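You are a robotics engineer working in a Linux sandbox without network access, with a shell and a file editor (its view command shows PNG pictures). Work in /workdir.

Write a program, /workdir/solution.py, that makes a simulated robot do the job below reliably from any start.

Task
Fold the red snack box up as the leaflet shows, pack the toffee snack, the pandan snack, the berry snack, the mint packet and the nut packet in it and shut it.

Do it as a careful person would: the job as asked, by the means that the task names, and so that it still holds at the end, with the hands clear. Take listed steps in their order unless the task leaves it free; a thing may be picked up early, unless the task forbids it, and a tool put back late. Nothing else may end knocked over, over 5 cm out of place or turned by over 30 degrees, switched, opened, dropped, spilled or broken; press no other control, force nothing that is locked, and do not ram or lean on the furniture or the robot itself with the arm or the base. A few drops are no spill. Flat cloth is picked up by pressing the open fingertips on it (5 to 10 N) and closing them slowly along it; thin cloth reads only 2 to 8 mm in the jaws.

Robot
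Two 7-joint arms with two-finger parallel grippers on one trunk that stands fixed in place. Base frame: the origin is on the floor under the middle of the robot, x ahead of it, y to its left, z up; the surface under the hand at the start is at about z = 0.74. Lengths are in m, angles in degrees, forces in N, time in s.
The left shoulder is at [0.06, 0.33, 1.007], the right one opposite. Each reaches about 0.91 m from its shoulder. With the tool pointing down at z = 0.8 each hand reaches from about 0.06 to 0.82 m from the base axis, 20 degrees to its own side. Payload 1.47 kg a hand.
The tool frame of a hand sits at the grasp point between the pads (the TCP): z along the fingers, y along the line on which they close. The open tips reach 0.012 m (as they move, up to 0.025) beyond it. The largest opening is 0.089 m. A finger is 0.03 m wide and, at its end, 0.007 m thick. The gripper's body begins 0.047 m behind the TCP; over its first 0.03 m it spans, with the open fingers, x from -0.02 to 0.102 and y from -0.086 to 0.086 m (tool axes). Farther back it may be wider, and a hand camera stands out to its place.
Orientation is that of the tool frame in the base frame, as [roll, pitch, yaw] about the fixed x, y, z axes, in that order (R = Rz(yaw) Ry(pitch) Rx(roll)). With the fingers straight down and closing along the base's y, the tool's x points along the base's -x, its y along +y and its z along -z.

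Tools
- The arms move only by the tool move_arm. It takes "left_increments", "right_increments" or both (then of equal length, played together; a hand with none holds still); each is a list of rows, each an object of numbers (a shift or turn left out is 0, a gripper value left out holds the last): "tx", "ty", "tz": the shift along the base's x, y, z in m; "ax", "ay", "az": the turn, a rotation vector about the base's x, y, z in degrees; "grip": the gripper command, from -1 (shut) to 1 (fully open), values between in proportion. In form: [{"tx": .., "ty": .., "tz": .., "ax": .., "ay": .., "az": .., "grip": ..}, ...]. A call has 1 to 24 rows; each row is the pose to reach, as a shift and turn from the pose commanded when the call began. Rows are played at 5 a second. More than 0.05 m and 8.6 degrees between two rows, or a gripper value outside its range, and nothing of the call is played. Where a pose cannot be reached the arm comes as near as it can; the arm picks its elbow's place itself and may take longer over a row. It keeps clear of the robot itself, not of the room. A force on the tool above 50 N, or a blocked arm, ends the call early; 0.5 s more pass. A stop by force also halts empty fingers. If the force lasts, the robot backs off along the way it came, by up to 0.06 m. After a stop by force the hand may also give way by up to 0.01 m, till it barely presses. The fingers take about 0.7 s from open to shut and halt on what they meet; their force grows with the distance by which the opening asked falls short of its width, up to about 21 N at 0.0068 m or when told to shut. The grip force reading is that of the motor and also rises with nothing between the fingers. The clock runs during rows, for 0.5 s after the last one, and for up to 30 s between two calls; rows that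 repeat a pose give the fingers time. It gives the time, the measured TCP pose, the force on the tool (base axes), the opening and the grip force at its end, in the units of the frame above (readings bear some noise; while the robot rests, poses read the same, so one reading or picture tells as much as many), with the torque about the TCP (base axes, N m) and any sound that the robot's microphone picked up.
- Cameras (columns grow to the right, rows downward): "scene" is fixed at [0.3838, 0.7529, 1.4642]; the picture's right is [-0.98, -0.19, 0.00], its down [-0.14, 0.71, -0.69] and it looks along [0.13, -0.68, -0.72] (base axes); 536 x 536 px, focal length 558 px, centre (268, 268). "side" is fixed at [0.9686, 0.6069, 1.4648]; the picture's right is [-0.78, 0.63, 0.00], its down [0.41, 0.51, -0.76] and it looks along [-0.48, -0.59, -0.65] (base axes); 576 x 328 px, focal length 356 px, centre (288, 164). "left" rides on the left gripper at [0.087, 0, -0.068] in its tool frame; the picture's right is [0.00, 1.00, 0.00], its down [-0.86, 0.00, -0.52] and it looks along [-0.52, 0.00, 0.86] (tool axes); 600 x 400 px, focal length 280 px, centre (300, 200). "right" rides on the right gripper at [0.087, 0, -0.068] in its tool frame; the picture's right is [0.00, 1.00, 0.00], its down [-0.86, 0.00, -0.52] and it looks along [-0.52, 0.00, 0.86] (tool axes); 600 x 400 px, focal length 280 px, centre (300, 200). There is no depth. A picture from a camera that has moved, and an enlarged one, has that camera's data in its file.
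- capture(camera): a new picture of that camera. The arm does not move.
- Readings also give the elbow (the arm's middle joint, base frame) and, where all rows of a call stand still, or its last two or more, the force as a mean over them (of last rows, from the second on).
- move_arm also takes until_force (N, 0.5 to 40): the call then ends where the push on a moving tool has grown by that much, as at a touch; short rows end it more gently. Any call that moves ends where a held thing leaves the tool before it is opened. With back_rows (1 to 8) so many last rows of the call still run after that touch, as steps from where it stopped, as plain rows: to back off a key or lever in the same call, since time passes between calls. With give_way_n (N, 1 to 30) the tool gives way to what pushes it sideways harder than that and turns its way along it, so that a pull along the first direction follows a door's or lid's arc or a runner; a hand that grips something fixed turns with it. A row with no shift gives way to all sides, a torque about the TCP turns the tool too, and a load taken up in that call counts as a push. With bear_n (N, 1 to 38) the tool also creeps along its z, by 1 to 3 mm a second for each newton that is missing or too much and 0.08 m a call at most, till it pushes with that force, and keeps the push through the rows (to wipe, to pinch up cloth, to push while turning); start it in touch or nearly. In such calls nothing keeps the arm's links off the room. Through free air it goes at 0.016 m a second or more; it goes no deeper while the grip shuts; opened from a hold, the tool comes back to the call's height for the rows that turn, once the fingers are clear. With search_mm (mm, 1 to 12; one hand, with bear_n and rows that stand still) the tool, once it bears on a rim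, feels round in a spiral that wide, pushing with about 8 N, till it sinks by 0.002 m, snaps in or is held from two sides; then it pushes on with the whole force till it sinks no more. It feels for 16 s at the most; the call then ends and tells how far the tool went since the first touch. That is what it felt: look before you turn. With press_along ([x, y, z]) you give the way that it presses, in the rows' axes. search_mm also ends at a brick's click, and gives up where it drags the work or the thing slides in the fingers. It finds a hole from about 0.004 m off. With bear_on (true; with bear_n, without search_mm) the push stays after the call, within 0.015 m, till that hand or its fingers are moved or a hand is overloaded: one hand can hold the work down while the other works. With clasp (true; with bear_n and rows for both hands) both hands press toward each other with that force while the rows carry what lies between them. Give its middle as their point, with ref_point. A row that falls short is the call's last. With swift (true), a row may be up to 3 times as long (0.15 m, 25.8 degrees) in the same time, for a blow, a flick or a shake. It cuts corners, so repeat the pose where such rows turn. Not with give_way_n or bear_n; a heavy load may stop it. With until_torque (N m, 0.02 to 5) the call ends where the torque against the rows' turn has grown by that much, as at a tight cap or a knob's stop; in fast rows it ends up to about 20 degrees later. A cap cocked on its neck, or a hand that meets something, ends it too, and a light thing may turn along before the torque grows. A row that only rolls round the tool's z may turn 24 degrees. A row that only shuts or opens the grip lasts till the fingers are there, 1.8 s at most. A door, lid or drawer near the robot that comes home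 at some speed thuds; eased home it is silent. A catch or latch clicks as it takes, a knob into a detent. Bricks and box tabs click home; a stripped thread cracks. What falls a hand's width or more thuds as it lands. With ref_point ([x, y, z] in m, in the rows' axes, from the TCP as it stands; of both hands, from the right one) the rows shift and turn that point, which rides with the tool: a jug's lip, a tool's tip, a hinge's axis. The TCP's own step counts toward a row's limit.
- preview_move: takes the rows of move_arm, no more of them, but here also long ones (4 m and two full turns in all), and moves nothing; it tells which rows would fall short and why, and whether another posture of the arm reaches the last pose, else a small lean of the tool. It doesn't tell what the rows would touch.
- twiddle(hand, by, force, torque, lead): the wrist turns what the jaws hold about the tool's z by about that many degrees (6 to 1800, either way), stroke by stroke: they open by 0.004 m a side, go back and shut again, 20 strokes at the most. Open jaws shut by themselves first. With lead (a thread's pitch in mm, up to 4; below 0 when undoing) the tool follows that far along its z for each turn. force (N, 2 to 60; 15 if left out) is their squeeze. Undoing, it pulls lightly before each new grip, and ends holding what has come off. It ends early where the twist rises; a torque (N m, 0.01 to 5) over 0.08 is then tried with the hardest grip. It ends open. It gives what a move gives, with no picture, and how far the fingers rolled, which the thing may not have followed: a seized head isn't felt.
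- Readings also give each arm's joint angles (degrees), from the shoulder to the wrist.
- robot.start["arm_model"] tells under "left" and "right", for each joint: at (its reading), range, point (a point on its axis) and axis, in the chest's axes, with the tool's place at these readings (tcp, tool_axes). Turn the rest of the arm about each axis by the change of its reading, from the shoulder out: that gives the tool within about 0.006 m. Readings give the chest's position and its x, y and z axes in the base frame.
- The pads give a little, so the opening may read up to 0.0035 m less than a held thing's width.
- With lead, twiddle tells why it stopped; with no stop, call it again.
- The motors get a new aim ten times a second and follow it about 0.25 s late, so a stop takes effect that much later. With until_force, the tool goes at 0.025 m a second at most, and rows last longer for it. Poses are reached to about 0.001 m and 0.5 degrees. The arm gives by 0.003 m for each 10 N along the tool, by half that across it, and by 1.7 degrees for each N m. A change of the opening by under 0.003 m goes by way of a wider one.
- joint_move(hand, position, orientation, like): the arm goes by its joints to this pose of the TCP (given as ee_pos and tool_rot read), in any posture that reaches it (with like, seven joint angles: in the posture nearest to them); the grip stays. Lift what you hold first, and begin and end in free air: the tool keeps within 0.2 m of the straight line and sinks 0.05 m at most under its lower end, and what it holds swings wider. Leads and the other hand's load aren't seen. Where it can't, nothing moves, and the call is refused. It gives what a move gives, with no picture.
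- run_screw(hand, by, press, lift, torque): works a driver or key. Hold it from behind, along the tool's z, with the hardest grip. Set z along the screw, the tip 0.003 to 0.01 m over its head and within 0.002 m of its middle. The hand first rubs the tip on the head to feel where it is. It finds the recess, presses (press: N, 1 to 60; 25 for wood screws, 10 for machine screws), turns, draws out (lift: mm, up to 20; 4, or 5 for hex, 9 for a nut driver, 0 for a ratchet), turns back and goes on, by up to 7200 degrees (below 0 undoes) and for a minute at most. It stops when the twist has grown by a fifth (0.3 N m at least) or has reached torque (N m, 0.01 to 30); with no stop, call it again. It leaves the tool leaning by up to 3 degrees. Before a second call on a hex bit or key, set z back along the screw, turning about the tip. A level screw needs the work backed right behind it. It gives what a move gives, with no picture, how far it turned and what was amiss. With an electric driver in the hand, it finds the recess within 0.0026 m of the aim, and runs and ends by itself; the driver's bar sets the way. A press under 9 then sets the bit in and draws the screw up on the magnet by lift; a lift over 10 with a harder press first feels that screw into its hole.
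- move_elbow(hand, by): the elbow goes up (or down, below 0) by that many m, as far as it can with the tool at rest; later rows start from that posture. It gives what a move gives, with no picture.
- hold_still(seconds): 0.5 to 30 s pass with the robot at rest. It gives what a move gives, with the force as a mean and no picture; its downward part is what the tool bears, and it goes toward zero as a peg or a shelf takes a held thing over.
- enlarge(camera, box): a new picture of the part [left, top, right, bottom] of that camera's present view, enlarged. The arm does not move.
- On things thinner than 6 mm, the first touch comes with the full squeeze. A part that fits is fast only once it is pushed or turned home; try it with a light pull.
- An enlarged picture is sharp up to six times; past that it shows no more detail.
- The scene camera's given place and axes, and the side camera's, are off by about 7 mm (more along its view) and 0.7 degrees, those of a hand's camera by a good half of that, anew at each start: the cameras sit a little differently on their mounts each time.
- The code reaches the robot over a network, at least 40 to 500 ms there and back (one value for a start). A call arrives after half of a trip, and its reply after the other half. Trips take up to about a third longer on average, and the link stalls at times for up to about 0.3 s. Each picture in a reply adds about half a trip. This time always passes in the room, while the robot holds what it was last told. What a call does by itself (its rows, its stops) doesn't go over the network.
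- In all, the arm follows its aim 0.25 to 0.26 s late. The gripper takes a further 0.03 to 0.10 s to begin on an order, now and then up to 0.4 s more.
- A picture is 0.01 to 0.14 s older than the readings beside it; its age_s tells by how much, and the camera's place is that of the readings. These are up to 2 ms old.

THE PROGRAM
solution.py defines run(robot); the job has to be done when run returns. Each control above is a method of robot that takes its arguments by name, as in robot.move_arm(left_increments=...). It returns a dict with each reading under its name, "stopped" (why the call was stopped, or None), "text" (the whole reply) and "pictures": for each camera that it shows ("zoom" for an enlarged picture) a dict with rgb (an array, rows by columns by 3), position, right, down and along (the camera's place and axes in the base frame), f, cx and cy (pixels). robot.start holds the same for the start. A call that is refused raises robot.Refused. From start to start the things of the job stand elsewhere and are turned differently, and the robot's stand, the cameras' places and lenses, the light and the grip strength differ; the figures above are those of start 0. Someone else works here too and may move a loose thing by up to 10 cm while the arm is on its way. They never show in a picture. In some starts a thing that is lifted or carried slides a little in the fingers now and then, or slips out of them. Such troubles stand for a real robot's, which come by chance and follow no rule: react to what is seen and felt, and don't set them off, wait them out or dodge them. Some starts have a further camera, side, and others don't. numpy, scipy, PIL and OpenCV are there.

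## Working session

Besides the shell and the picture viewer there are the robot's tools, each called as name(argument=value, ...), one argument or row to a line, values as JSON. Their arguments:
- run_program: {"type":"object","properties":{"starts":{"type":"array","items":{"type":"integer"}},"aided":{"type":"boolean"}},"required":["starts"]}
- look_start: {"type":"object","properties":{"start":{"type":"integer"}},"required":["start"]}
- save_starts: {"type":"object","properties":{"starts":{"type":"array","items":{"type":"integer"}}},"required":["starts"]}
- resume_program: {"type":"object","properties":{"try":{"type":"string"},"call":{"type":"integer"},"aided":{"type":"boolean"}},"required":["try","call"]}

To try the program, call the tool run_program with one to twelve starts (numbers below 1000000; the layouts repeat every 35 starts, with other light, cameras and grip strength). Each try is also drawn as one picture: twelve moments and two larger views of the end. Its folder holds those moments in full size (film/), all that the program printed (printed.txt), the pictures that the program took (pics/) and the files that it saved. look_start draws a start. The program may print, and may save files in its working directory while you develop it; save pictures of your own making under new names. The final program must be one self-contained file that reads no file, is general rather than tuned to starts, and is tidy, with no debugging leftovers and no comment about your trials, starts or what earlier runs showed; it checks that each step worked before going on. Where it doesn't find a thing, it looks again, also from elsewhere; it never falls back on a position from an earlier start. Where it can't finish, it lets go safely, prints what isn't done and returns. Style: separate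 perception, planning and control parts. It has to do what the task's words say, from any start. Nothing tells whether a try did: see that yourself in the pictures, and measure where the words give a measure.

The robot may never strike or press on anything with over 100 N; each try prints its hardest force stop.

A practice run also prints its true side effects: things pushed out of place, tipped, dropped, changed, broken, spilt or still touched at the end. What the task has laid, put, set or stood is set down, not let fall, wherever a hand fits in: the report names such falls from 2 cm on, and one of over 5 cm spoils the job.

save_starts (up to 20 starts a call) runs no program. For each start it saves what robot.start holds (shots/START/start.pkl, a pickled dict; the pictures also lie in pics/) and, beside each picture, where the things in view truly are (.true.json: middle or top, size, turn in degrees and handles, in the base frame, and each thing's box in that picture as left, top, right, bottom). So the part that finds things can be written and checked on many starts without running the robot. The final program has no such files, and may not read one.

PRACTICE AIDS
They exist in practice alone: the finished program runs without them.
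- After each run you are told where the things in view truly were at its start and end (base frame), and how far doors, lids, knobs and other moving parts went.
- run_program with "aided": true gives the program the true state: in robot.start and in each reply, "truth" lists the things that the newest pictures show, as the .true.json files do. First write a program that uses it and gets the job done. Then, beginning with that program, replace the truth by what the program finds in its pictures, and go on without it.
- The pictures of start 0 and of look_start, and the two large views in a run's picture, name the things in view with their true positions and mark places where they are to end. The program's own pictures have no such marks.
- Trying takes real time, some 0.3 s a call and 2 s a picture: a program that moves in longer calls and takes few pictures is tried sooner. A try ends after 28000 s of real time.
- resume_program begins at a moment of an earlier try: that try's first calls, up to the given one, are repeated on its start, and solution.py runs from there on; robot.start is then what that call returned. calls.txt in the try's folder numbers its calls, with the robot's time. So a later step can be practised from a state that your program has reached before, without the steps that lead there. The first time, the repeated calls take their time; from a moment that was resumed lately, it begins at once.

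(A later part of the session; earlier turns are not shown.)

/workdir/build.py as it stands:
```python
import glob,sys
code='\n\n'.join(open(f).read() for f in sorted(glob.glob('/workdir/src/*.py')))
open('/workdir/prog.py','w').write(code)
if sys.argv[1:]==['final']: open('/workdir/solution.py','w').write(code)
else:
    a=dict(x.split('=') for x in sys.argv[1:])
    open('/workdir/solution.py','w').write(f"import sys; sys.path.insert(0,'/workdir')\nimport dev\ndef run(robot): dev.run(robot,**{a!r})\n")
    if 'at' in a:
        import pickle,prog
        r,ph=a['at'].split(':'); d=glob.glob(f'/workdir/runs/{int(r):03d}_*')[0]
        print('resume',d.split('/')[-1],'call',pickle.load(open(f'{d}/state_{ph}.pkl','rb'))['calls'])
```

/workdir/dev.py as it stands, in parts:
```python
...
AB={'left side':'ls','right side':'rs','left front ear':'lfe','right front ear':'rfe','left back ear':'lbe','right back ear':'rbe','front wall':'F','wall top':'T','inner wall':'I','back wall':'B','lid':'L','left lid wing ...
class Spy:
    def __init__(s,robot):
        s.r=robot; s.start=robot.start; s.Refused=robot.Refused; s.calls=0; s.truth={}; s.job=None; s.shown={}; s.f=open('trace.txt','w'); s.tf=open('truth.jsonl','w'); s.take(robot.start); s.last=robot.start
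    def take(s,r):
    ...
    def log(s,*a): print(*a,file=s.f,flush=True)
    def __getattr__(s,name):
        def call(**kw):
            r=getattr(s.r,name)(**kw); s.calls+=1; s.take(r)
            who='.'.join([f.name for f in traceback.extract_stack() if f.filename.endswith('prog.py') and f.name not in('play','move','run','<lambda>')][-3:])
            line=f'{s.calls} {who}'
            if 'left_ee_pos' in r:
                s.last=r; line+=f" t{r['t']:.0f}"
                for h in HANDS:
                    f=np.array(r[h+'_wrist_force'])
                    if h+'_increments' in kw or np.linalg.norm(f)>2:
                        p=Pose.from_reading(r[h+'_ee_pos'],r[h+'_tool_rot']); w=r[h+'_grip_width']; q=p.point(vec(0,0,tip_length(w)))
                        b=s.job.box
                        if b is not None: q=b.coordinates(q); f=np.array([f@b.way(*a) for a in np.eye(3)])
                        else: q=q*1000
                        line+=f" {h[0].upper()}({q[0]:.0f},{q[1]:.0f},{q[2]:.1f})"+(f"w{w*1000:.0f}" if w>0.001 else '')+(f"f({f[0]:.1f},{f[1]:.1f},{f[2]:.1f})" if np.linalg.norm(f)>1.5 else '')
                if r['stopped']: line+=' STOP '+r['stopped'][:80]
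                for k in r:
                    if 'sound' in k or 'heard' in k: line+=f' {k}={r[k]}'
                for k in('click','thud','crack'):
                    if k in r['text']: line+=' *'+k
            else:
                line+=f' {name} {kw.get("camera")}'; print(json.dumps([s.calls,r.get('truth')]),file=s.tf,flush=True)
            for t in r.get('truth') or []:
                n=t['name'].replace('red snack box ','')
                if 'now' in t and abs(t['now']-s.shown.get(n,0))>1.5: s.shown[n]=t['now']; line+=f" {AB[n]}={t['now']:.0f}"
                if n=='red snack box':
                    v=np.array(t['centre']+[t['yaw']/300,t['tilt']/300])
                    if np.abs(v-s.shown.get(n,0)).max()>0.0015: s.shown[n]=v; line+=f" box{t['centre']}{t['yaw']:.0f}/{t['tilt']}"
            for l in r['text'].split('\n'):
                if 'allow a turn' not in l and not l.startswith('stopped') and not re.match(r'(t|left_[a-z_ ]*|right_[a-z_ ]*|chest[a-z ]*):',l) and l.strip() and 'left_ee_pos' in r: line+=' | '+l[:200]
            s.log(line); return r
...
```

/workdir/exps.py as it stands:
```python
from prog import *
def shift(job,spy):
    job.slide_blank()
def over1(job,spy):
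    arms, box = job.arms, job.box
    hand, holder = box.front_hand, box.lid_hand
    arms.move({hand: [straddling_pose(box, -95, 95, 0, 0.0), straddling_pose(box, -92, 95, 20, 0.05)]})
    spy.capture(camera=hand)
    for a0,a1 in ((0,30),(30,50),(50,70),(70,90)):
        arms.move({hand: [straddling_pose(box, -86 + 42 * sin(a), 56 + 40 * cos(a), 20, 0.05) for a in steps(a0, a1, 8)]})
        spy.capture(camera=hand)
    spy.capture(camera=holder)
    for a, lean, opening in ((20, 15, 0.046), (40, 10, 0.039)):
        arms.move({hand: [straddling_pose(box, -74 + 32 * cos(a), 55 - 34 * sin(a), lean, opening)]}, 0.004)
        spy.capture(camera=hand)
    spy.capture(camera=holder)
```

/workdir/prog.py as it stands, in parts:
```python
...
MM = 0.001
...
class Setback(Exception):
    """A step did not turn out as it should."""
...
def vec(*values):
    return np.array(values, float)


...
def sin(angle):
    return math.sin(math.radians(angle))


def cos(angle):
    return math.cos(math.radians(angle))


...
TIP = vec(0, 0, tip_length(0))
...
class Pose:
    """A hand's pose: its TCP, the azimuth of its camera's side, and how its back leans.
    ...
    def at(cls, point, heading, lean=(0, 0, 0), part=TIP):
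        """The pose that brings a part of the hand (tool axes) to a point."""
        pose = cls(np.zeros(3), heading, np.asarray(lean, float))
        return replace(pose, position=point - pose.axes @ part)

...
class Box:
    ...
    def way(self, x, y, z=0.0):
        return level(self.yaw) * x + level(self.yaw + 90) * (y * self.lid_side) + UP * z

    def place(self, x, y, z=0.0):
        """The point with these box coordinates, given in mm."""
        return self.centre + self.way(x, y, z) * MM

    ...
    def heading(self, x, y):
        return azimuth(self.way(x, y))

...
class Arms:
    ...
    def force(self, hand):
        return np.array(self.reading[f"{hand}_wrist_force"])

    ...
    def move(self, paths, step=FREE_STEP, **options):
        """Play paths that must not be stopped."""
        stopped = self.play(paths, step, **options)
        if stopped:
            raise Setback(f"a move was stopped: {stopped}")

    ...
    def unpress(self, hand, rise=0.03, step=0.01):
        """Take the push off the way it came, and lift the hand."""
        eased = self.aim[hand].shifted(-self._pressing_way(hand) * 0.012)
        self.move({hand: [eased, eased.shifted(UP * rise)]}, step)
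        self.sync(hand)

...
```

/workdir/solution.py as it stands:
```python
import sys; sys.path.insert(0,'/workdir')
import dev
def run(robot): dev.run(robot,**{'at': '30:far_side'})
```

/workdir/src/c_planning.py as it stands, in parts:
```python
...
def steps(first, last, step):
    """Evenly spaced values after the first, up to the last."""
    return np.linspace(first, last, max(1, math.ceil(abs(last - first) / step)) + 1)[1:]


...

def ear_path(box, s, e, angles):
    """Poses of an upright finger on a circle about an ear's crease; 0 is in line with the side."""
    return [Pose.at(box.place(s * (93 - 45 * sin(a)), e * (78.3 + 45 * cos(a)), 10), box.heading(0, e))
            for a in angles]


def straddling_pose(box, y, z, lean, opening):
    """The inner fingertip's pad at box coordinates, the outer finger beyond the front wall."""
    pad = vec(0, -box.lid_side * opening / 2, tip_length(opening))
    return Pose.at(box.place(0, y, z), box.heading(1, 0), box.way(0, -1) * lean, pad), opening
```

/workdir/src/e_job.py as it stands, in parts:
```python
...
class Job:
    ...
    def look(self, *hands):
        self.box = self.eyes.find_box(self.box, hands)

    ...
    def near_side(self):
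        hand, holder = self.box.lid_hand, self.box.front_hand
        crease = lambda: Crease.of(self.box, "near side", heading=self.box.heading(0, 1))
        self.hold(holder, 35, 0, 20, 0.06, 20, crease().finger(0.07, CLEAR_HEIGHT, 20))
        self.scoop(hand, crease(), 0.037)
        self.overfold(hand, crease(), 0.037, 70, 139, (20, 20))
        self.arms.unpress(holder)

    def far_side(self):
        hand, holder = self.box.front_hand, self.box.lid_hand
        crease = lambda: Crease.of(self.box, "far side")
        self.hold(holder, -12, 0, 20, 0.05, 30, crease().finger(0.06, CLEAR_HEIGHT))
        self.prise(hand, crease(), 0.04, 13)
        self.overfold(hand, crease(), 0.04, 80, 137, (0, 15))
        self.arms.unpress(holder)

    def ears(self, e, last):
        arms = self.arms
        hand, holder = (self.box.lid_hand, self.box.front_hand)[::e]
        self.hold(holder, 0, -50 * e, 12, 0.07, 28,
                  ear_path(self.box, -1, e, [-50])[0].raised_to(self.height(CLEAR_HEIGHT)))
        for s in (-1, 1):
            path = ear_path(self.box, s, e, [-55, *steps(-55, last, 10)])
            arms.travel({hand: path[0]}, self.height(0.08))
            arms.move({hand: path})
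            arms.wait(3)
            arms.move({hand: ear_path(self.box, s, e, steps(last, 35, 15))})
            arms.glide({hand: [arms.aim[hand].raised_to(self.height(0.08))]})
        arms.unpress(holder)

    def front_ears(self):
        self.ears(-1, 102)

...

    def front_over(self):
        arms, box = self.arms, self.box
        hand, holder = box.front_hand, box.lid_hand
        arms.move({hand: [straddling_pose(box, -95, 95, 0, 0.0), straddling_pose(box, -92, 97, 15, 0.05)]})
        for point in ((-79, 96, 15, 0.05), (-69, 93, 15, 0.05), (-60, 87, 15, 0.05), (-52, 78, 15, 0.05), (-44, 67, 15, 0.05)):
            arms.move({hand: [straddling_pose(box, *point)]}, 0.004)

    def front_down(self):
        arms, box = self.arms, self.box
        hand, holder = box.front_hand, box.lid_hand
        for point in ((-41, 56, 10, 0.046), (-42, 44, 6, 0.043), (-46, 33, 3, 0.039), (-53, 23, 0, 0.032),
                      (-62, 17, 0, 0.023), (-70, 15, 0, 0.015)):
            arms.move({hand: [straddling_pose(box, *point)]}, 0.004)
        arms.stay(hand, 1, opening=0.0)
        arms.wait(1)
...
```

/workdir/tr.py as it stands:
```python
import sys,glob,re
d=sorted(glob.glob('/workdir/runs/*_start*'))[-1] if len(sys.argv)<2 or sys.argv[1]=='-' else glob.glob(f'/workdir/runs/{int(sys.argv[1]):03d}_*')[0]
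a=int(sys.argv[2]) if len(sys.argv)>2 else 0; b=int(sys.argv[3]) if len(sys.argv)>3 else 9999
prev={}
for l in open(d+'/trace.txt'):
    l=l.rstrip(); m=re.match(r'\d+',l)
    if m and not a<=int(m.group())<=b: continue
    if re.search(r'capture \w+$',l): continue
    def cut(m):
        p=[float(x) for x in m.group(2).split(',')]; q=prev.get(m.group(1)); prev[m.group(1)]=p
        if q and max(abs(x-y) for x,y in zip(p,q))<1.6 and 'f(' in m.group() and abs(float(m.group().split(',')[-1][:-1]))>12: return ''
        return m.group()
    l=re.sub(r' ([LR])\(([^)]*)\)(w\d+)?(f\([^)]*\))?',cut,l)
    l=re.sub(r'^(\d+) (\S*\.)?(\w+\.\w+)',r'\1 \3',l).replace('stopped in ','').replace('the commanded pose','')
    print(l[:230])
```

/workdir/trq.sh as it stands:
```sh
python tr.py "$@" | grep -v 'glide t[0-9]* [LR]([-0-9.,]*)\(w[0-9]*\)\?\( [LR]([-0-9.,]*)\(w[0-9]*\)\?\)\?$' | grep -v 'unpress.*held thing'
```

resume_program(
  try="030_start3",
  call=64,
  aided=true,
)

```text
start 3: the program ran to its end; ended at 265 s after 64 calls; force stops 0; side effects: snack box inner is still touched; picture: runs/031_start3/film.png
truly, at the start (base frame, m): red snack box middle [0.57, -0.011, 0.741], turned 8.0 degrees; toffee snack middle [0.435, -0.213, 0.749], turned -6.0 degrees; red snack box inside top [0.57, -0.009, 0.743], turned 8.0 degrees; pandan snack middle [0.514, -0.358, 0.749], turned -91.0 degrees; berry snack middle [0.667, -0.256, 0.749], turned 157.0 degrees; mint packet middle [0.499, 0.465, 0.749], turned 154.0 degrees; nut packet middle [0.58, 0.44, 0.75], turned 95.0 degrees; red snack box left front ear middle [0.469, -0.134, 0.741], turned to -0.0 degrees (shut 90.0, open 0.0); red snack box left lid wing middle [0.432, 0.186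, 0.741], turned to 0.0 degrees (shut 90.0, open 0.0); red snack box left back ear middle [0.437, 0.079, 0.741], turned to 0.0 degrees (shut 90.0, open 0.0); red snack box left side middle [0.453, -0.028, 0.741], turned to 0.0 degrees (shut 90.0, open 0.0); red snack box wall top middle [0.59, -0.147, 0.741], turned to -0.0 degrees (shut 90.0, open 0.0); red snack box inner wall middle [0.595, -0.176, 0.741], turned to -0.0 degrees (shut 90.0, open 0.0); red snack box front wall middle [0.586, -0.118, 0.741], turned to -0.0 degrees (shut 90.0, open 0.0); red snack box lid middle [0.539, 0.198, 0.741], turned to 0.0 degrees (shut 90.0, open 0.0); red snack box back wall middle [0.554, 0.097, 0.741], turned to -0.0 degrees (shut 90.0, open 0.0)
truly, at the end (base frame, m): red snack box middle [0.434, -0.078, 0.741], turned 1.0 degrees; toffee snack middle [0.658, -0.36, 0.749], turned -89.0 degrees; red snack box inside top [0.434, -0.076, 0.743], turned 1.0 degrees; pandan snack middle [0.501, -0.43, 0.749], turned -90.0 degrees; berry snack middle [0.667, -0.256, 0.749], turned 157.0 degrees; mint packet middle [0.499, 0.465, 0.749], turned 154.0 degrees; nut packet middle [0.58, 0.44, 0.75], turned 95.0 degrees; red snack box inner wall middle [0.435, -0.149, 0.814], turned to 42.3 degrees (shut 90.0, open 0.0); red snack box wall top middle [0.436, -0.172, 0.796], turned to 28.9 degrees (shut 90.0, open 0.0); red snack box front wall middle [0.436, -0.166, 0.767], turned to 75.5 degrees (shut 90.0, open 0.0); red snack box right back ear middle [0.5, 0.005, 0.773], turned to 83.9 degrees (shut 90.0, open 0.0); red snack box left back ear middle [0.363, 0.002, 0.774], turned to 83.3 degrees (shut 90.0, open 0.0); red snack box right front ear middle [0.504, -0.157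, 0.773], turned to 85.9 degrees (shut 90.0, open 0.0); red snack box left front ear middle [0.366, -0.16, 0.774], turned to 85.3 degrees (shut 90.0, open 0.0); red snack box back wall middle [0.432, 0.03, 0.741], turned to 0.0 degrees (shut 90.0, open 0.0); red snack box right side middle [0.531, -0.076, 0.768], turned to 78.6 degrees (shut 90.0, open 0.0)
truly, parts that move: red snack box left front ear turns from 90 (shut) to 0 (open) degrees: -0 at the start, -0 to 133.6 on the way, 85.3 at the end; red snack box left lid wing turns from 90 (shut) to 0 (open) degrees: 0 at the start, 0 to 0.5 on the way, 0.4 at the end; red snack box left back ear turns from 90 (shut) to 0 (open) degrees: 0 at the start, 0 to 145.9 on the way, 83.3 at the end; red snack box left side turns from 90 (shut) to 0 (open) degrees: 0 at the start, 0 to 88.3 on the way, 76.3 at the end; red snack box wall top turns from 90 (shut) to 0 (open) degrees: -0 at the start, -0 to 45.4 on the way, 28.9 at the end; red snack box inner wall turns from 90 (shut) to 0 (open) degrees: -0 at the start, -0 to 64.1 on the way, 42.3 at the end; red snack box front wall turns from 90 (shut) to 0 (open) degrees: -0 at the start, -0 to 97.7 on the way, 75.5 at the end; red snack box lid turns from 90 (shut) to 0 (open) degrees: 0 at the start, 0 to 0 on the way, 0 at the end
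```

```bash
cd /workdir; sh trq.sh
```

```text
65 regroup.glide t136 L(2,35,7.5)w71f(0.2,-1.5,0.3) R(-129,-105,85.3)
66 press.stay t138 L(2,35,5.1)w74f(-3.4,0.5,28.8)
70 front_ears.ears t145 R(-51,-67,12.3)f(-0.7,0.1,1.8) lfe=134 ls=88
71 ears.wait t149
72 front_ears.ears t151 R(-69,-115,10.2) lfe=76 ls=76
75 front_ears.ears t158 R(47,-67,10.9)f(-0.2,-0.7,1.4) rfe=128 rs=92
76 ears.wait t162
77 front_ears.ears t164 R(63,-114,11.6) rfe=72 rs=80
80 ears.unpress t169 L(1,33,48.5)w70
83 press.stay t175 R(-1,-37,5.4)w74f(-5.6,0.4,32.8)
87 back_ears.ears t183 L(-57,51,11.0) lbe=146
88 ears.wait t186
89 back_ears.ears t189 L(-67,115,11.2) lbe=83 ls=73
92 back_ears.ears t197 L(56,50,9.4) rbe=147
93 ears.wait t201 rs=78
94 back_ears.ears t203 L(66,114,10.8) rbe=84 rs=74
97 ears.unpress t208 R(4,-34,51.1)w70
99 press.stay t215 L(1,19,7.3)w52f(-3.4,0.7,27.1)
105 front_up.scoop t225 R(-83,-140,80.6)f(0.8,-2.1,-0.6) I=7 T=8 F=57
106 front_up.scoop t226 R(-83,-130,86.3)f(-1.4,-1.2,-1.5) lfe=79 F=64
107 front_up t228 R(1,-113,95.8)f(0.3,-1.5,0.7) I=5 T=6 F=77 rs=72 ls=71 lfe=84
108 front_over t232 R(1,-114,93.3)w50f(-1.2,-0.9,0.8) F=87 rfe=89
109 front_over t234 R(1,-103,90.3)w50f(-0.3,-1.4,1.4) I=7 T=8 F=92 lfe=94
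110 front_over t235 R(0,-93,88.0)w50f(1.3,-1.8,0.9) I=9 T=10 F=95 lfe=104
111 front_over t236 R(0,-84,82.2)w50f(0.2,-1.9,4.3) I=12 T=14 lfe=109 rfe=111
112 front_over t238 R(1,-76,74.3)w50f(0.2,-2.1,3.5) T=22 F=97 lfe=110
113 front_over t240 R(2,-67,64.5)w52f(-0.1,-0.9,6.6) T=32 rfe=113 lfe=113 rs=70
114 front_down t241 R(2,-61,56.7)w48f(-0.6,0.1,6.8) T=41 rfe=119 lfe=119
115 front_down t242 R(2,-62,45.2)w47f(0.3,-1.1,4.1) T=40 I=9 rfe=114 lfe=114 rs=71
116 front_down t244 R(2,-63,38.0)w44f(-1.0,-0.2,12.9) T=45 I=14 rs=73
117 front_down t246 R(3,-67,32.8)w38f(-2.8,-1.1,25.0) T=44 I=29 F=95 rfe=118 lfe=118 ls=76
118 front_down t247 R(4,-68,28.9)w40f(-7.1,1.3,27.2) T=34 I=46 rfe=116 lfe=116
119 front_down t248 R(4,-70,27.9)w39f(-6.0,6.5,26.2) T=29 I=55 F=92 rfe=112 lfe=112
120 front_down.stay t254 R(4,-72,24.8)w38f(-2.7,2.3,19.1) I=63 F=88 rfe=109 lfe=109 ls=78
121 front_down.wait t256
122 front_down.stay t258 R(4,-74,25.5)w36f(-1.6,-2.9,4.6) T=33 I=60
123 front_down.glide t260 R(-1,-77,75.9)w30 STOP row 2 (right hand): the held thing left the tool;   I=44 T=30 F=74 lfe=85 rfe=86 rs=79
124 front_down.glide t260 R(0,-77,84.5)w30 I=42 F=76 ls=76
126 front_down.unpress t264 L(2,20,51.0)w49
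```

```bash
cd /workdir; cat >> exps.py <<'E'
def over2(job,spy):
    arms, box = job.arms, job.box
    hand, holder = box.front_hand, box.lid_hand
    P=lambda y,z,lean,x: Pose.at(box.place(0,y,z),box.heading(0,-1),box.way(0,-1)*lean,TIP+vec(x*MM,0,0))
    for p in ((-95,104,0,0),(-65,104,0,0),(-45,104,0,0),(-45,97,0,0),(-36,85,3,0),(-30,71,6,0),(-43,58,10,15),(-43,45,10,15),(-50,31,5,15),(-62,22,0,15),(-72,19,0,15),(-76,18,0,15)):
        arms.move({hand:[P(*p)]},0.004)
        if p[1] in (97,71,45,22,18): spy.capture(camera=hand)
    arms.move({hand:[P(-55,20,0,15),P(-55,85,0,15)]},0.01)
    spy.capture(camera=hand)
E
python build.py at=31:front_up exp=over2
```

```text
resume 031_start3 call 107
```

resume_program(
  try="031_start3",
  call=107,
  aided=true,
)

```text
start 3: the program crashed; ended at 245 s after 12 calls; force stops 1, the hardest at 59 N; side effects: snack box is still touched; snack box inner is still touched; picture: runs/032_start3/film.png
truly, at the start (base frame, m): red snack box middle [0.57, -0.011, 0.741], turned 8.0 degrees; toffee snack middle [0.435, -0.213, 0.749], turned -6.0 degrees; red snack box inside top [0.57, -0.009, 0.743], turned 8.0 degrees; pandan snack middle [0.514, -0.358, 0.749], turned -91.0 degrees; berry snack middle [0.667, -0.256, 0.749], turned 157.0 degrees; mint packet middle [0.499, 0.465, 0.749], turned 154.0 degrees; nut packet middle [0.58, 0.44, 0.75], turned 95.0 degrees; red snack box left front ear middle [0.469, -0.134, 0.741], turned to -0.0 degrees (shut 90.0, open 0.0); red snack box left lid wing middle [0.432, 0.186, 0.741], turned to 0.0 degrees (shut 90.0, open 0.0); red snack box left back ear middle [0.437, 0.079, 0.741], turned to 0.0 degrees (shut 90.0, open 0.0); red snack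 box left side middle [0.453, -0.028, 0.741], turned to 0.0 degrees (shut 90.0, open 0.0); red snack box wall top middle [0.59, -0.147, 0.741], turned to -0.0 degrees (shut 90.0, open 0.0); red snack box inner wall middle [0.595, -0.176, 0.741], turned to -0.0 degrees (shut 90.0, open 0.0); red snack box front wall middle [0.586, -0.118, 0.741], turned to -0.0 degrees (shut 90.0, open 0.0); red snack box lid middle [0.539, 0.198, 0.741], turned to 0.0 degrees (shut 90.0, open 0.0); red snack box back wall middle [0.554, 0.097, 0.741], turned to -0.0 degrees (shut 90.0, open 0.0)
truly, at the end (base frame, m): red snack box middle [0.435, -0.079, 0.741], turned 1.0 degrees; toffee snack middle [0.658, -0.36, 0.749], turned -89.0 degrees; red snack box inside top [0.435, -0.077, 0.743], turned 1.0 degrees; pandan snack middle [0.501, -0.43, 0.749], turned -90.0 degrees; berry snack middle [0.667, -0.256, 0.749], turned 157.0 degrees; mint packet middle [0.499, 0.465, 0.749], turned 154.0 degrees; nut packet middle [0.58, 0.44, 0.75], turned 95.0 degrees; red snack box inner wall middle [0.436, -0.128, 0.798], turned to 47.8 degrees (shut 90.0, open 0.0); red snack box wall top middle [0.436, -0.156, 0.797], turned to 43.0 degrees (shut 90.0, open 0.0); red snack box front wall middle [0.436, -0.16, 0.768], turned to 91.6 degrees (shut 90.0, open 0.0); red snack box right back ear middle [0.499, 0.004, 0.772], turned to 83.9 degrees (shut 90.0, open 0.0); red snack box back wall middle [0.432, 0.029, 0.742], turned to 0.1 degrees (shut 90.0, open 0.0); red snack box left back ear middle [0.366, 0.001, 0.772], turned to 83.3 degrees (shut 90.0, open 0.0); red snack box right front ear middle [0.503, -0.151, 0.772], turned to 98.9 degrees (shut 90.0, open 0.0); red snack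 box right side middle [0.53, -0.077, 0.768], turned to 81.6 degrees (shut 90.0, open 0.0); red snack box left front ear middle [0.368, -0.149, 0.772], turned to 108.4 degrees (shut 90.0, open 0.0)
truly, parts that move: red snack box left front ear turns from 90 (shut) to 0 (open) degrees: -0 at the start, -0 to 133.6 on the way, 108.4 at the end; red snack box left lid wing turns from 90 (shut) to 0 (open) degrees: 0 at the start, 0 to 0.5 on the way, 0.4 at the end; red snack box left back ear turns from 90 (shut) to 0 (open) degrees: 0 at the start, 0 to 145.9 on the way, 83.3 at the end; red snack box left side turns from 90 (shut) to 0 (open) degrees: 0 at the start, 0 to 88.3 on the way, 81.3 at the end; red snack box wall top turns from 90 (shut) to 0 (open) degrees: -0 at the start, -0 to 55 on the way, 43 at the end; red snack box inner wall turns from 90 (shut) to 0 (open) degrees: -0 at the start, -0 to 50.1 on the way, 47.8 at the end; red snack box front wall turns from 90 (shut) to 0 (open) degrees: -0 at the start, -0 to 96.1 on the way, 91.6 at the end; red snack box lid turns from 90 (shut) to 0 (open) degrees: 0 at the start, 0 to 0 on the way, 0 at the end
Traceback (most recent call last):
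  File "solution.py", line 3, in run
    def run(robot): dev.run(robot,**{'at': '31:front_up', 'exp': 'over2'})
                    ~~~~~~~^^^^^^^^^^^^^^^^^^^^^^^^^^^^^^^^^^^^^^^^^^^^^^^
  File "/workdir/dev.py", line 63, in run
    import exps; getattr(exps,exp)(job,spy); ph=ph if to else []
                 ~~~~~~~~~~~~~~~~~^^^^^^^^^
  File "/workdir/exps.py", line 22, in over2
    arms.move({hand:[P(*p)]},0.004)
    ~~~~~~~~~^^^^^^^^^^^^^^^^^^^^^^
  File "/workdir/prog.py", line 440, in move
    raise Setback(f"a move was stopped: {stopped}")
prog.Setback: a move was stopped: stopped in row 4 (right hand): the force on the tool passed its limit at 59 N (the readings are from after the stop); the commanded pose is now the measured one
```

```bash
cd /workdir; sh trq.sh
```

```text
108  t230 L(1,19,7.3)w52f(-3.1,2.1,26.8) R(1,-95,104.7) F=88 rfe=89
109  t233 R(1,-65,104.5)f(-0.2,-2.4,-0.2) I=11 T=13 F=96 lfe=108
110  t234 R(1,-43,105.3)f(-0.2,-1.8,2.3) rfe=107
111  t236 R(1,-41,102.0)f(-2.6,2.5,7.9) I=15 T=19 F=93 rfe=100
113  t238 R(2,-34,89.0)f(-0.0,-0.1,5.7) T=46 F=86 rfe=97
114  t239 R(3,-27,76.5)f(-1.1,1.7,6.8) I=20 T=55 rs=77 ls=76 rfe=103
116  t241 R(4,-25,67.6)f(-0.6,1.1,8.9) I=23 F=93 rfe=112 rs=80 ls=80
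117  t243 R(4,-26,61.4)f(-10.1,-7.6,31.7) I=50 T=39 lfe=115 ls=81
119  t245 L(2,19,8.3)w50f(-2.0,1.8,3.8) R(7,-25,60.8)f(-0.7,-1.0,5.8) STOP row 4 (right hand): the force on the tool passed its limit at 59 N (t box[0.435, -0.079, 0.741]1/0 I=48 T=43 F=92 rfe=99 lfe=108 | stops so far: 1, the har
```

```bash
cd /workdir; python - <<'E'
s=open('dev.py').read()
s=s.replace("abs(t['now']-s.shown.get(n,0))>1.5:","(abs(t['now']-s.shown.get(n,0))>1.5 or AB[n] in s.watch and 'left_ee_pos' in r):").replace("s.calls=0;","s.calls=0; s.watch=();")
s=s.replace("        import exps; getattr(exps,exp)(job,spy); ph=ph if to else []","""        import exps; ph=ph if to else []
        try: getattr(exps,exp)(job,spy)
        except Setback as e: spy.log('SETBACK',e); ph=[]""")
open('dev.py','w').write(s)
E
cat >> exps.py <<'E'
def over3(job,spy):
    arms, box = job.arms, job.box; spy.watch='F T I lfe ls'.split()
    hand, holder = box.front_hand, box.lid_hand
    P=lambda y,z,lean,x: Pose.at(box.place(0,y,z),box.heading(0,-1),box.way(0,-1)*lean,TIP+vec(x*MM,0,0))
    arms.move({hand:[P(-95,104,0,0),P(-45,104,0,0)]},0.006)
    for p in ((-49,98,0,0),(-56,95,0,0),(-45,85,0,0),(-37,71,3,0),(-49,55,8,15),(-49,43,8,15),(-54,30,5,15),(-63,21,0,15),(-72,18,0,15),(-76,18,0,15)):
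        arms.move({hand:[P(*p)]},0.004)
        if p[1] in (95,55,30,18): spy.capture(camera=hand)
        if np.linalg.norm(arms.force(hand))>28: return
    arms.move({hand:[P(-55,20,0,15),P(-55,85,0,15)]},0.01)
    spy.capture(camera=hand)
E
python build.py at=31:front_up exp=over3
```

```text
resume 031_start3 call 107
```

resume_program(
  try="031_start3",
  call=107,
  aided=true,
)

```text
start 3: the program ran to its end; ended at 242 s after 10 calls; force stops 0; side effects: snack box is still touched; snack box inner is still touched; picture: runs/033_start3/film.png
truly, at the start (base frame, m): red snack box middle [0.57, -0.011, 0.741], turned 8.0 degrees; toffee snack middle [0.435, -0.213, 0.749], turned -6.0 degrees; red snack box inside top [0.57, -0.009, 0.743], turned 8.0 degrees; pandan snack middle [0.514, -0.358, 0.749], turned -91.0 degrees; berry snack middle [0.667, -0.256, 0.749], turned 157.0 degrees; mint packet middle [0.499, 0.465, 0.749], turned 154.0 degrees; nut packet middle [0.58, 0.44, 0.75], turned 95.0 degrees; red snack box left front ear middle [0.469, -0.134, 0.741], turned to -0.0 degrees (shut 90.0, open 0.0); red snack box left lid wing middle [0.432, 0.186, 0.741], turned to 0.0 degrees (shut 90.0, open 0.0); red snack box left back ear middle [0.437, 0.079, 0.741], turned to 0.0 degrees (shut 90.0, open 0.0); red snack box left side middle [0.453, -0.028, 0.741], turned to 0.0 degrees (shut 90.0, open 0.0); red snack box wall top middle [0.59, -0.147, 0.741], turned to -0.0 degrees (shut 90.0, open 0.0); red snack box inner wall middle [0.595, -0.176, 0.741], turned to -0.0 degrees (shut 90.0, open 0.0); red snack box front wall middle [0.586, -0.118, 0.741], turned to -0.0 degrees (shut 90.0, open 0.0); red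 snack box lid middle [0.539, 0.198, 0.741], turned to 0.0 degrees (shut 90.0, open 0.0); red snack box back wall middle [0.554, 0.097, 0.741], turned to -0.0 degrees (shut 90.0, open 0.0)
truly, at the end (base frame, m): red snack box middle [0.434, -0.079, 0.741], turned 1.0 degrees; toffee snack middle [0.658, -0.36, 0.749], turned -89.0 degrees; red snack box inside top [0.434, -0.077, 0.743], turned 1.0 degrees; pandan snack middle [0.501, -0.43, 0.749], turned -90.0 degrees; berry snack middle [0.667, -0.256, 0.749], turned 157.0 degrees; mint packet middle [0.499, 0.465, 0.749], turned 154.0 degrees; nut packet middle [0.58, 0.44, 0.75], turned 95.0 degrees; red snack box inner wall middle [0.435, -0.126, 0.798], turned to 46.6 degrees (shut 90.0, open 0.0); red snack box wall top middle [0.435, -0.154, 0.797], turned to 41.1 degrees (shut 90.0, open 0.0); red snack box front wall middle [0.436, -0.159, 0.768], turned to 93.9 degrees (shut 90.0, open 0.0); red snack box back wall middle [0.432, 0.029, 0.741], turned to 0.2 degrees (shut 90.0, open 0.0); red snack box right back ear middle [0.499, 0.004, 0.772], turned to 84.0 degrees (shut 90.0, open 0.0); red snack box left back ear middle [0.365, 0.001, 0.772], turned to 83.4 degrees (shut 90.0, open 0.0); red snack box right front ear middle [0.506, -0.141, 0.772], turned to 119.6 degrees (shut 90.0, open 0.0); red snack box left front ear middle [0.364, -0.143, 0.772], turned to 121.8 degrees (shut 90.0, open 0.0); red snack box left side middle [0.338, -0.081, 0.768], turned to 80.8 degrees (shut 90.0, open 0.0)
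truly, parts that move: red snack box left front ear turns from 90 (shut) to 0 (open) degrees: -0 at the start, -0 to 121.8 on the way, 121.8 at the end; red snack box left lid wing turns from 90 (shut) to 0 (open) degrees: 0 at the start, 0 to 0 on the way, 0 at the end; red snack box left back ear turns from 90 (shut) to 0 (open) degrees: 0 at the start, 0 to 83.4 on the way, 83.4 at the end; red snack box left side turns from 90 (shut) to 0 (open) degrees: 0 at the start, 0 to 80.8 on the way, 80.8 at the end; red snack box wall top turns from 90 (shut) to 0 (open) degrees: -0 at the start, -0 to 51.8 on the way, 41.1 at the end; red snack box inner wall turns from 90 (shut) to 0 (open) degrees: -0 at the start, -0 to 46.6 on the way, 46.6 at the end; red snack box front wall turns from 90 (shut) to 0 (open) degrees: -0 at the start, -0 to 94.9 on the way, 93.9 at the end; red snack box lid turns from 90 (shut) to 0 (open) degrees: 0 at the start, 0 to 0 on the way, 0 at the end
```

```bash
cd /workdir; sh trq.sh
```

```text
108  t232 L(1,19,7.3)w52f(-3.3,2.0,27.0) R(1,-44,106.1)f(0.6,-0.4,2.7) I=11 T=12 ls=71 F=95 rfe=105
109  t233 R(1,-44,104.8)f(-2.5,1.1,10.1) I=14 T=15 ls=71 F=92 rfe=97
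110  t234 R(2,-52,100.1)f(0.0,0.8,6.5) I=17 T=33 F=78 ls=71 rfe=85
111  capture right T=36
112  t236 R(2,-42,88.3)f(0.1,0.4,5.4) I=18 T=52 F=76 ls=71
113  t238 R(2,-33,78.4)f(-0.7,3.0,10.0) I=30 T=51 F=79 rs=74 ls=73 rfe=95
114  t239 R(4,-29,66.9)f(-3.0,5.2,14.8) I=43 T=41 F=90 rfe=111 lfe=113 rs=77
116  t241 R(5,-25,61.7)f(-8.1,6.3,31.8) I=46 T=41 F=94 rfe=120 lfe=122 ls=80
```

```bash
cd /workdir
python - <<'E'
p='src/e_job.py'; s=open(p).read()
s=s.replace("0.037, 70, 139, (20, 20)","0.037, 70, 163, (20, 20)").replace("0.04, 80, 137, (0, 15)","0.04, 80, 155, (0, 15)")
s=s.replace("self.ears(-1, 102)","self.ears(-1, 120)")
a=s.index("    def front_over"); b=s.index("    PHASES")
s=s[:a]+'''    def front_over(self):
        arms, box = self.arms, self.box
        hand, holder = box.front_hand, box.lid_hand
        P=lambda y,z,lean,x: Pose.at(box.place(0,y,z),box.heading(0,-1),box.way(0,-1)*lean,TIP+vec(x*MM,0,0))
        arms.move({hand:[P(-95,104,0,0),P(-45,104,0,0)]},0.006)
        for p in ((-48,98,0,0),(-52,95,0,0),(-42,84,0,0),(-35,70,3,0),(-47,55,8,15),(-47,42,8,15),(-53,29,5,15),(-63,20,0,15),(-72,18,0,15),(-76,18,0,15)):
            arms.move({hand:[P(*p)]},0.004)
            if p[1] in (95,55,29,18): arms.robot.capture(camera=hand)
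            if np.linalg.norm(arms.force(hand))>30: raise Setback("jam")
        arms.move({hand:[P(-55,20,0,15),P(-55,85,0,15)]},0.01)
        arms.unpress(holder)
        self.look(hand)

'''+s[b:].replace(" front_down","")
open(p,'w').write(s)
E
python build.py at=29:slide_blank
```

```text
resume 029_start3 call 33
```

resume_program(
  try="029_start3",
  call=33,
  aided=true,
)

```text
start 3: the program ran to its end; ended at 148 s after 38 calls; force stops 1, the hardest at 50 N; side effects: snack box is still touched; snack box left front ear is still touched; picture: runs/034_start3/film.png
truly, at the start (base frame, m): red snack box middle [0.57, -0.011, 0.741], turned 8.0 degrees; toffee snack middle [0.435, -0.213, 0.749], turned -6.0 degrees; red snack box inside top [0.57, -0.009, 0.743], turned 8.0 degrees; pandan snack middle [0.514, -0.358, 0.749], turned -91.0 degrees; berry snack middle [0.667, -0.256, 0.749], turned 157.0 degrees; mint packet middle [0.499, 0.465, 0.749], turned 154.0 degrees; nut packet middle [0.58, 0.44, 0.75], turned 95.0 degrees; red snack box left front ear middle [0.469, -0.134, 0.741], turned to -0.0 degrees (shut 90.0, open 0.0); red snack box left lid wing middle [0.432, 0.186, 0.741], turned to 0.0 degrees (shut 90.0, open 0.0); red snack box left back ear middle [0.437, 0.079, 0.741], turned to 0.0 degrees (shut 90.0, open 0.0); red snack box left side middle [0.453, -0.028, 0.741], turned to 0.0 degrees (shut 90.0, open 0.0); red snack box wall top middle [0.59, -0.147, 0.741], turned to -0.0 degrees (shut 90.0, open 0.0); red snack box inner wall middle [0.595, -0.176, 0.741], turned to -0.0 degrees (shut 90.0, open 0.0); red snack box front wall middle [0.586, -0.118, 0.741], turned to -0.0 degrees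 (shut 90.0, open 0.0); red snack box lid middle [0.539, 0.198, 0.741], turned to 0.0 degrees (shut 90.0, open 0.0); red snack box back wall middle [0.554, 0.097, 0.741], turned to -0.0 degrees (shut 90.0, open 0.0)
truly, at the end (base frame, m): red snack box middle [0.454, -0.052, 0.741], turned 3.0 degrees; toffee snack middle [0.658, -0.36, 0.749], turned -89.0 degrees; red snack box inside top [0.454, -0.05, 0.743], turned 3.0 degrees; pandan snack middle [0.501, -0.43, 0.749], turned -90.0 degrees; berry snack middle [0.667, -0.256, 0.749], turned 157.0 degrees; mint packet middle [0.499, 0.465, 0.749], turned 154.0 degrees; nut packet middle [0.58, 0.44, 0.75], turned 95.0 degrees; red snack box left front ear middle [0.39, -0.151, 0.768], turned to 51.8 degrees (shut 90.0, open 0.0); red snack box front wall middle [0.459, -0.16, 0.742], turned to 0.3 degrees (shut 90.0, open 0.0); red snack box wall top middle [0.46, -0.19, 0.742], turned to 1.1 degrees (shut 90.0, open 0.0); red snack box left side middle [0.363, -0.056, 0.768], turned to 90.6 degrees (shut 90.0, open 0.0); red snack box back wall middle [0.449, 0.056, 0.741], turned to 0.0 degrees (shut 90.0, open 0.0); red snack box right side middle [0.547, -0.048, 0.768], turned to 86.7 degrees (shut 90.0, open 0.0); red snack box inner wall middle [0.461, -0.219, 0.743], turned to 0.0 degrees (shut 90.0, open 0.0); red snack box left back ear middle [0.346, 0.049, 0.768], turned to -23.0 degrees (shut 90.0, open 0.0); red snack box right back ear middle [0.552, 0.058, 0.767], turned to -21.2 degrees (shut 90.0, open 0.0)
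truly, parts that move: red snack box left front ear turns from 90 (shut) to 0 (open) degrees: -0 at the start, -50.3 to 52.2 on the way, 51.8 at the end; red snack box left lid wing turns from 90 (shut) to 0 (open) degrees: 0 at the start, 0 to 0.5 on the way, 0.5 at the end; red snack box left back ear turns from 90 (shut) to 0 (open) degrees: 0 at the start, -50.2 to 0 on the way, -23 at the end; red snack box left side turns from 90 (shut) to 0 (open) degrees: 0 at the start, 0 to 152.5 on the way, 90.6 at the end; red snack box wall top turns from 90 (shut) to 0 (open) degrees: -0 at the start, -0 to 1.1 on the way, 1.1 at the end; red snack box inner wall turns from 90 (shut) to 0 (open) degrees: -0 at the start, -0 to -0 on the way, 0 at the end; red snack box front wall turns from 90 (shut) to 0 (open) degrees: -0 at the start, -0 to 0.3 on the way, 0.3 at the end; red snack box lid turns from 90 (shut) to 0 (open) degrees: 0 at the start, -0.1 to 0.1 on the way, -0.1 at the end
SETBACK in front_ears a move was stopped: stopped in row 18 (left hand): the force on the tool passed its limit at 50 N (the readings are from after the stop); the commanded pose is now the measured one
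```

```bash
cd /workdir; sh trq.sh | grep -v 'wait t[0-9]*$'
```

```text
34 regroup.glide t64 L(-170,-1,84.6)f(0.3,-1.5,0.3) R(36,16,9.2)w60
35 press.stay t65 R(36,15,7.3)w62f(-1.2,-0.6,23.3)
40 near_side.scoop t72 L(-119,-0,31.7)f(-2.8,0.5,-2.9) ls=68
41 near_side.overfold t76 L(-65,-2,21.2)f(-9.4,7.9,19.6) ls=146 lfe=-22 lbe=-22
42 overfold.wait t81 L(-62,-2,17.7)f(-4.2,3.2,10.7) ls=152 lfe=-50 lbe=-50
43 near_side.overfold t84 L(-132,-1,34.7) ls=87 lfe=-23 lbe=-23
46 near_side.unpress t88 R(39,15,52.3)w59
50 press.stay t98 L(-13,-14,7.7)w52f(-3.3,2.3,32.1)
54 far_side.prise t105 R(159,1,0.6)f(4.3,-0.5,5.1)
55 far_side.prise t109 R(150,-1,31.0)f(10.2,1.3,1.9) rs=35
56 far_side.prise t114 R(124,1,35.0)f(3.5,0.5,0.8) rs=71
57 far_side.prise t116 R(110,2,37.2)f(3.4,0.3,-0.2) rs=87
58 far_side.overfold t119 R(72,2,22.4)f(8.4,-1.9,14.3) rs=144 rbe=-19 rfe=-20
59 overfold.wait t124 R(69,2,18.2)f(5.4,-1.0,7.7) rs=152 rbe=-47 rfe=-47
60 far_side.overfold t126 R(135,2,37.7) rs=87 rbe=-21 rfe=-21
62 overfold.glide t129 R(140,1,84.8)f(0.4,0.7,1.3)
64 far_side.unpress t132 L(-12,-15,51.6)w49f(-1.6,-0.7,-0.5)
66 press.stay t140 L(2,35,5.5)w74f(-4.8,2.3,29.1)
70 front_ears.ears t147 L(16,43,3.9)w66f(-4.6,2.6,12.8) R(-52,-86,12.4)f(-1.4,-1.9,1.8) STOP row 18 (left hand): the force on the tool passed its limit at 50 N (t box[0.454, -0.052, 0.741]3/0 lfe=52 ls=90 | stops so far: 1, the ha
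SETBACK a move was stopped: row 18 (left hand): the force on the tool passed its limit at 50 N (the readings are from after the stop);  is now the measured one
```

```bash
cd /workdir; python - <<'E'
p='src/c_planning.py'; s=open(p).read()
a=s.index("def ear_path"); b=s.index("def straddling_pose")
s=s[:a]+'''def ear_path(box, s, e, angles):
    """Poses of a finger on a circle about an ear's crease; 0 is in line with the side.

    The finger trails and rises, or it would tip the side inwards and dig the ear into the floor.
    """
    return [Pose.at(box.place(s * (93 - 45 * sin(a)), e * (78.3 + 45 * cos(a)), np.interp(a, [-10, 90], [8, 18])),
                    box.heading(0, e), box.way(s * cos(a), e * sin(a)) * np.interp(a, [60, 110], [8, 0]))
            for a in angles]
'''
open(p,'w').write(s)
p='src/e_job.py'; s=open(p).read()
s=s.replace("[-55, *steps(-55, last, 10)]","[-65, *steps(-65, last, 10)]")
open(p,'w').write(s)
E
python build.py at=34:far_side
```

```text
resume 034_start3 call 64
```

resume_program(
  try="034_start3",
  call=64,
  aided=true,
)

```text
start 3: the program ran to its end; ended at 259 s after 64 calls; force stops 0; side effects: none; picture: runs/035_start3/film.png
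truly, at the start (base frame, m): red snack box middle [0.57, -0.011, 0.741], turned 8.0 degrees; toffee snack middle [0.435, -0.213, 0.749], turned -6.0 degrees; red snack box inside top [0.57, -0.009, 0.743], turned 8.0 degrees; pandan snack middle [0.514, -0.358, 0.749], turned -91.0 degrees; berry snack middle [0.667, -0.256, 0.749], turned 157.0 degrees; mint packet middle [0.499, 0.465, 0.749], turned 154.0 degrees; nut packet middle [0.58, 0.44, 0.75], turned 95.0 degrees; red snack box left front ear middle [0.469, -0.134, 0.741], turned to -0.0 degrees (shut 90.0, open 0.0); red snack box left lid wing middle [0.432, 0.186, 0.741], turned to 0.0 degrees (shut 90.0, open 0.0); red snack box left back ear middle [0.437, 0.079, 0.741], turned to 0.0 degrees (shut 90.0, open 0.0); red snack box left side middle [0.453, -0.028, 0.741], turned to 0.0 degrees (shut 90.0, open 0.0); red snack box wall top middle [0.59, -0.147, 0.741], turned to -0.0 degrees (shut 90.0, open 0.0); red snack box inner wall middle [0.595, -0.176, 0.741], turned to -0.0 degrees (shut 90.0, open 0.0); red snack box front wall middle [0.586, -0.118, 0.741], turned to -0.0 degrees (shut 90.0, open 0.0); red snack box lid middle [0.539, 0.198, 0.741], turned to 0.0 degrees (shut 90.0, open 0.0); red snack box back wall middle [0.554, 0.097, 0.741], turned to -0.0 degrees (shut 90.0, open 0.0)
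truly, at the end (base frame, m): red snack box middle [0.434, -0.08, 0.741], turned 1.0 degrees; toffee snack middle [0.658, -0.36, 0.749], turned -89.0 degrees; red snack box inside top [0.434, -0.078, 0.743], turned 1.0 degrees; pandan snack middle [0.501, -0.43, 0.749], turned -90.0 degrees; berry snack middle [0.667, -0.256, 0.749], turned 157.0 degrees; mint packet middle [0.499, 0.465, 0.749], turned 154.0 degrees; nut packet middle [0.58, 0.44, 0.75], turned 95.0 degrees; red snack box inner wall middle [0.436, -0.173, 0.801], turned to 62.5 degrees (shut 90.0, open 0.0); red snack box right back ear middle [0.497, 0.002, 0.769], turned to 84.5 degrees (shut 90.0, open 0.0); red snack box left back ear middle [0.37, 0.001, 0.769], turned to 83.5 degrees (shut 90.0, open 0.0); red snack box wall top middle [0.436, -0.196, 0.785], turned to 38.6 degrees (shut 90.0, open 0.0); red snack box right side middle [0.527, -0.078, 0.768], turned to 87.1 degrees (shut 90.0, open 0.0); red snack box left side middle [0.342, -0.081, 0.768], turned to 87.6 degrees (shut 90.0, open 0.0); red snack box front wall middle [0.436, -0.179, 0.762], turned to 49.3 degrees (shut 90.0, open 0.0); red snack box back wall middle [0.433, 0.029, 0.742], turned to 0.1 degrees (shut 90.0, open 0.0); red snack box right front ear middle [0.499, -0.16, 0.769], turned to 84.6 degrees (shut 90.0, open 0.0)
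truly, parts that move: red snack box left front ear turns from 90 (shut) to 0 (open) degrees: -0 at the start, -50.3 to 142.7 on the way, 89.6 at the end; red snack box left lid wing turns from 90 (shut) to 0 (open) degrees: 0 at the start, 0 to 0.5 on the way, 0.4 at the end; red snack box left back ear turns from 90 (shut) to 0 (open) degrees: 0 at the start, -50.2 to 146 on the way, 83.5 at the end; red snack box left side turns from 90 (shut) to 0 (open) degrees: 0 at the start, 0 to 152.5 on the way, 87.6 at the end; red snack box wall top turns from 90 (shut) to 0 (open) degrees: -0 at the start, -0 to 74.1 on the way, 38.6 at the end; red snack box inner wall turns from 90 (shut) to 0 (open) degrees: -0 at the start, -0 to 113.3 on the way, 62.5 at the end; red snack box front wall turns from 90 (shut) to 0 (open) degrees: -0 at the start, -0 to 91.2 on the way, 49.3 at the end; red snack box lid turns from 90 (shut) to 0 (open) degrees: 0 at the start, -0.1 to 0 on the way, -0.1 at the end
```

```bash
cd /workdir; sh trq.sh | grep -v 'wait t[0-9]*$'
```

```text
65 regroup.glide t138 L(3,35,9.3)w71f(0.2,-1.5,0.3) R(-128,-108,86.3)
66 press.stay t140 L(2,35,5.1)w74f(-4.5,1.8,29.0)
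70 front_ears.ears t148 R(-57,-56,18.4) lfe=143 ls=84
72 front_ears.ears t154 R(-69,-117,12.5) lfe=82 ls=82
73 ears.glide t155 R(-68,-115,79.9)f(0.3,-0.7,-1.3)
75 front_ears.ears t162 R(52,-56,19.0) rfe=138 rs=84
77 front_ears.ears t168 R(64,-115,13.2)f(-0.1,1.7,-0.1) rfe=79
80 ears.unpress t173 L(2,36,48.1)w70
83 press.stay t179 R(-3,-34,5.3)w74f(-5.1,-0.1,32.3)
86 travel.glide t182 L(-134,98,4.3) R(-1,-35,5.4)w74f(-4.7,-1.2,30.5)
87 back_ears.ears t187 L(-56,52,16.1) lbe=146
89 back_ears.ears t193 L(-65,117,12.0) lbe=84
92 back_ears.ears t201 L(59,52,15.4) rbe=148 rs=82
94 back_ears.ears t207 L(68,116,11.0) rbe=85
97 ears.unpress t213 R(5,-35,50.6)w70
99 press.stay t218
104 front_up.scoop t227 R(-82,-139,82.3)f(-0.3,-2.0,-1.5) I=7 rs=80 T=8 F=57
105 front_up.scoop t228 R(-82,-128,88.0)f(-0.4,-1.8,-0.2) lfe=84 F=65
106 front_up t230 R(3,-114,95.6) I=5 T=6 F=76 rfe=86
107 front_over t234 R(3,-42,106.7)f(0.6,-1.7,3.3) I=12 T=14 F=91 rfe=94
108 front_over t235 R(3,-44,105.1)f(-2.6,1.2,9.5) I=15 T=18 F=88 rfe=89
109 front_over t236 R(3,-47,101.7)f(-0.2,0.8,6.7) T=32 F=79 rfe=87
111 front_over t238 R(3,-39,87.8)f(0.1,0.5,3.3) T=58 F=73 rfe=85
112 front_over t240 R(3,-31,75.4)f(-1.0,0.6,5.9) T=72 rfe=89
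113 front_over t242 R(4,-28,65.0)f(-0.0,3.5,8.5) I=35 T=63 F=77 rfe=94 rs=83
115 front_over t244 R(4,-28,50.9)f(-0.3,3.2,7.9) I=41 T=74 rfe=89 lfe=89 rs=90
116 front_over t245 R(4,-31,39.0)f(-2.8,4.8,9.8) I=90 T=40 F=81
118 front_over t248 R(5,-36,32.8)f(-0.4,8.7,12.8) I=111 T=27 F=85
119 front_over t250 R(2,-53,20.1)f(-0.2,3.1,-0.5) I=108 T=62 F=89
121 front_over t251 R(2,-58,19.6)f(1.8,2.6,-0.2) I=113 T=64
123 front_over t254 R(2,-40,85.7) I=62 rs=87 ls=88 T=39 F=49 rfe=85
125 front_over.unpress t258 L(1,19,50.6)w50f(0.6,2.9,-3.4) R(3,-40,87.3)f(0.5,-2.5,3.6)
```

```bash
cd /workdir
cat >> exps.py <<'E'
def click1(job,spy):
    arms, box = job.arms, job.box; spy.watch='F T I'.split(); spy.calls=121
    hand, holder = box.front_hand, box.lid_hand
    P=lambda y,z,lean,x: Pose.at(box.place(0,y,z),box.heading(0,-1),box.way(0,-1)*lean,TIP+vec(x*MM,0,0))
    arms.aim[hand]=replace(P(-76,18,0,15),heading=arms.aim[hand].heading)
    spy.capture(camera=hand)
    for p in ((-78,15,0,15),(-80,12,0,15),(-82,9,0,15),(-84,7,0,15)):
        arms.move({hand:[P(*p)]},0.002)
        if np.linalg.norm(arms.force(hand))>22: break
    spy.capture(camera=hand)
    arms.move({hand:[P(-60,10,0,15)]},0.005)
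    spy.capture(camera=hand)
E
python build.py at=35:front_up exp=click1
```

```text
resume 035_start3 call 106
```

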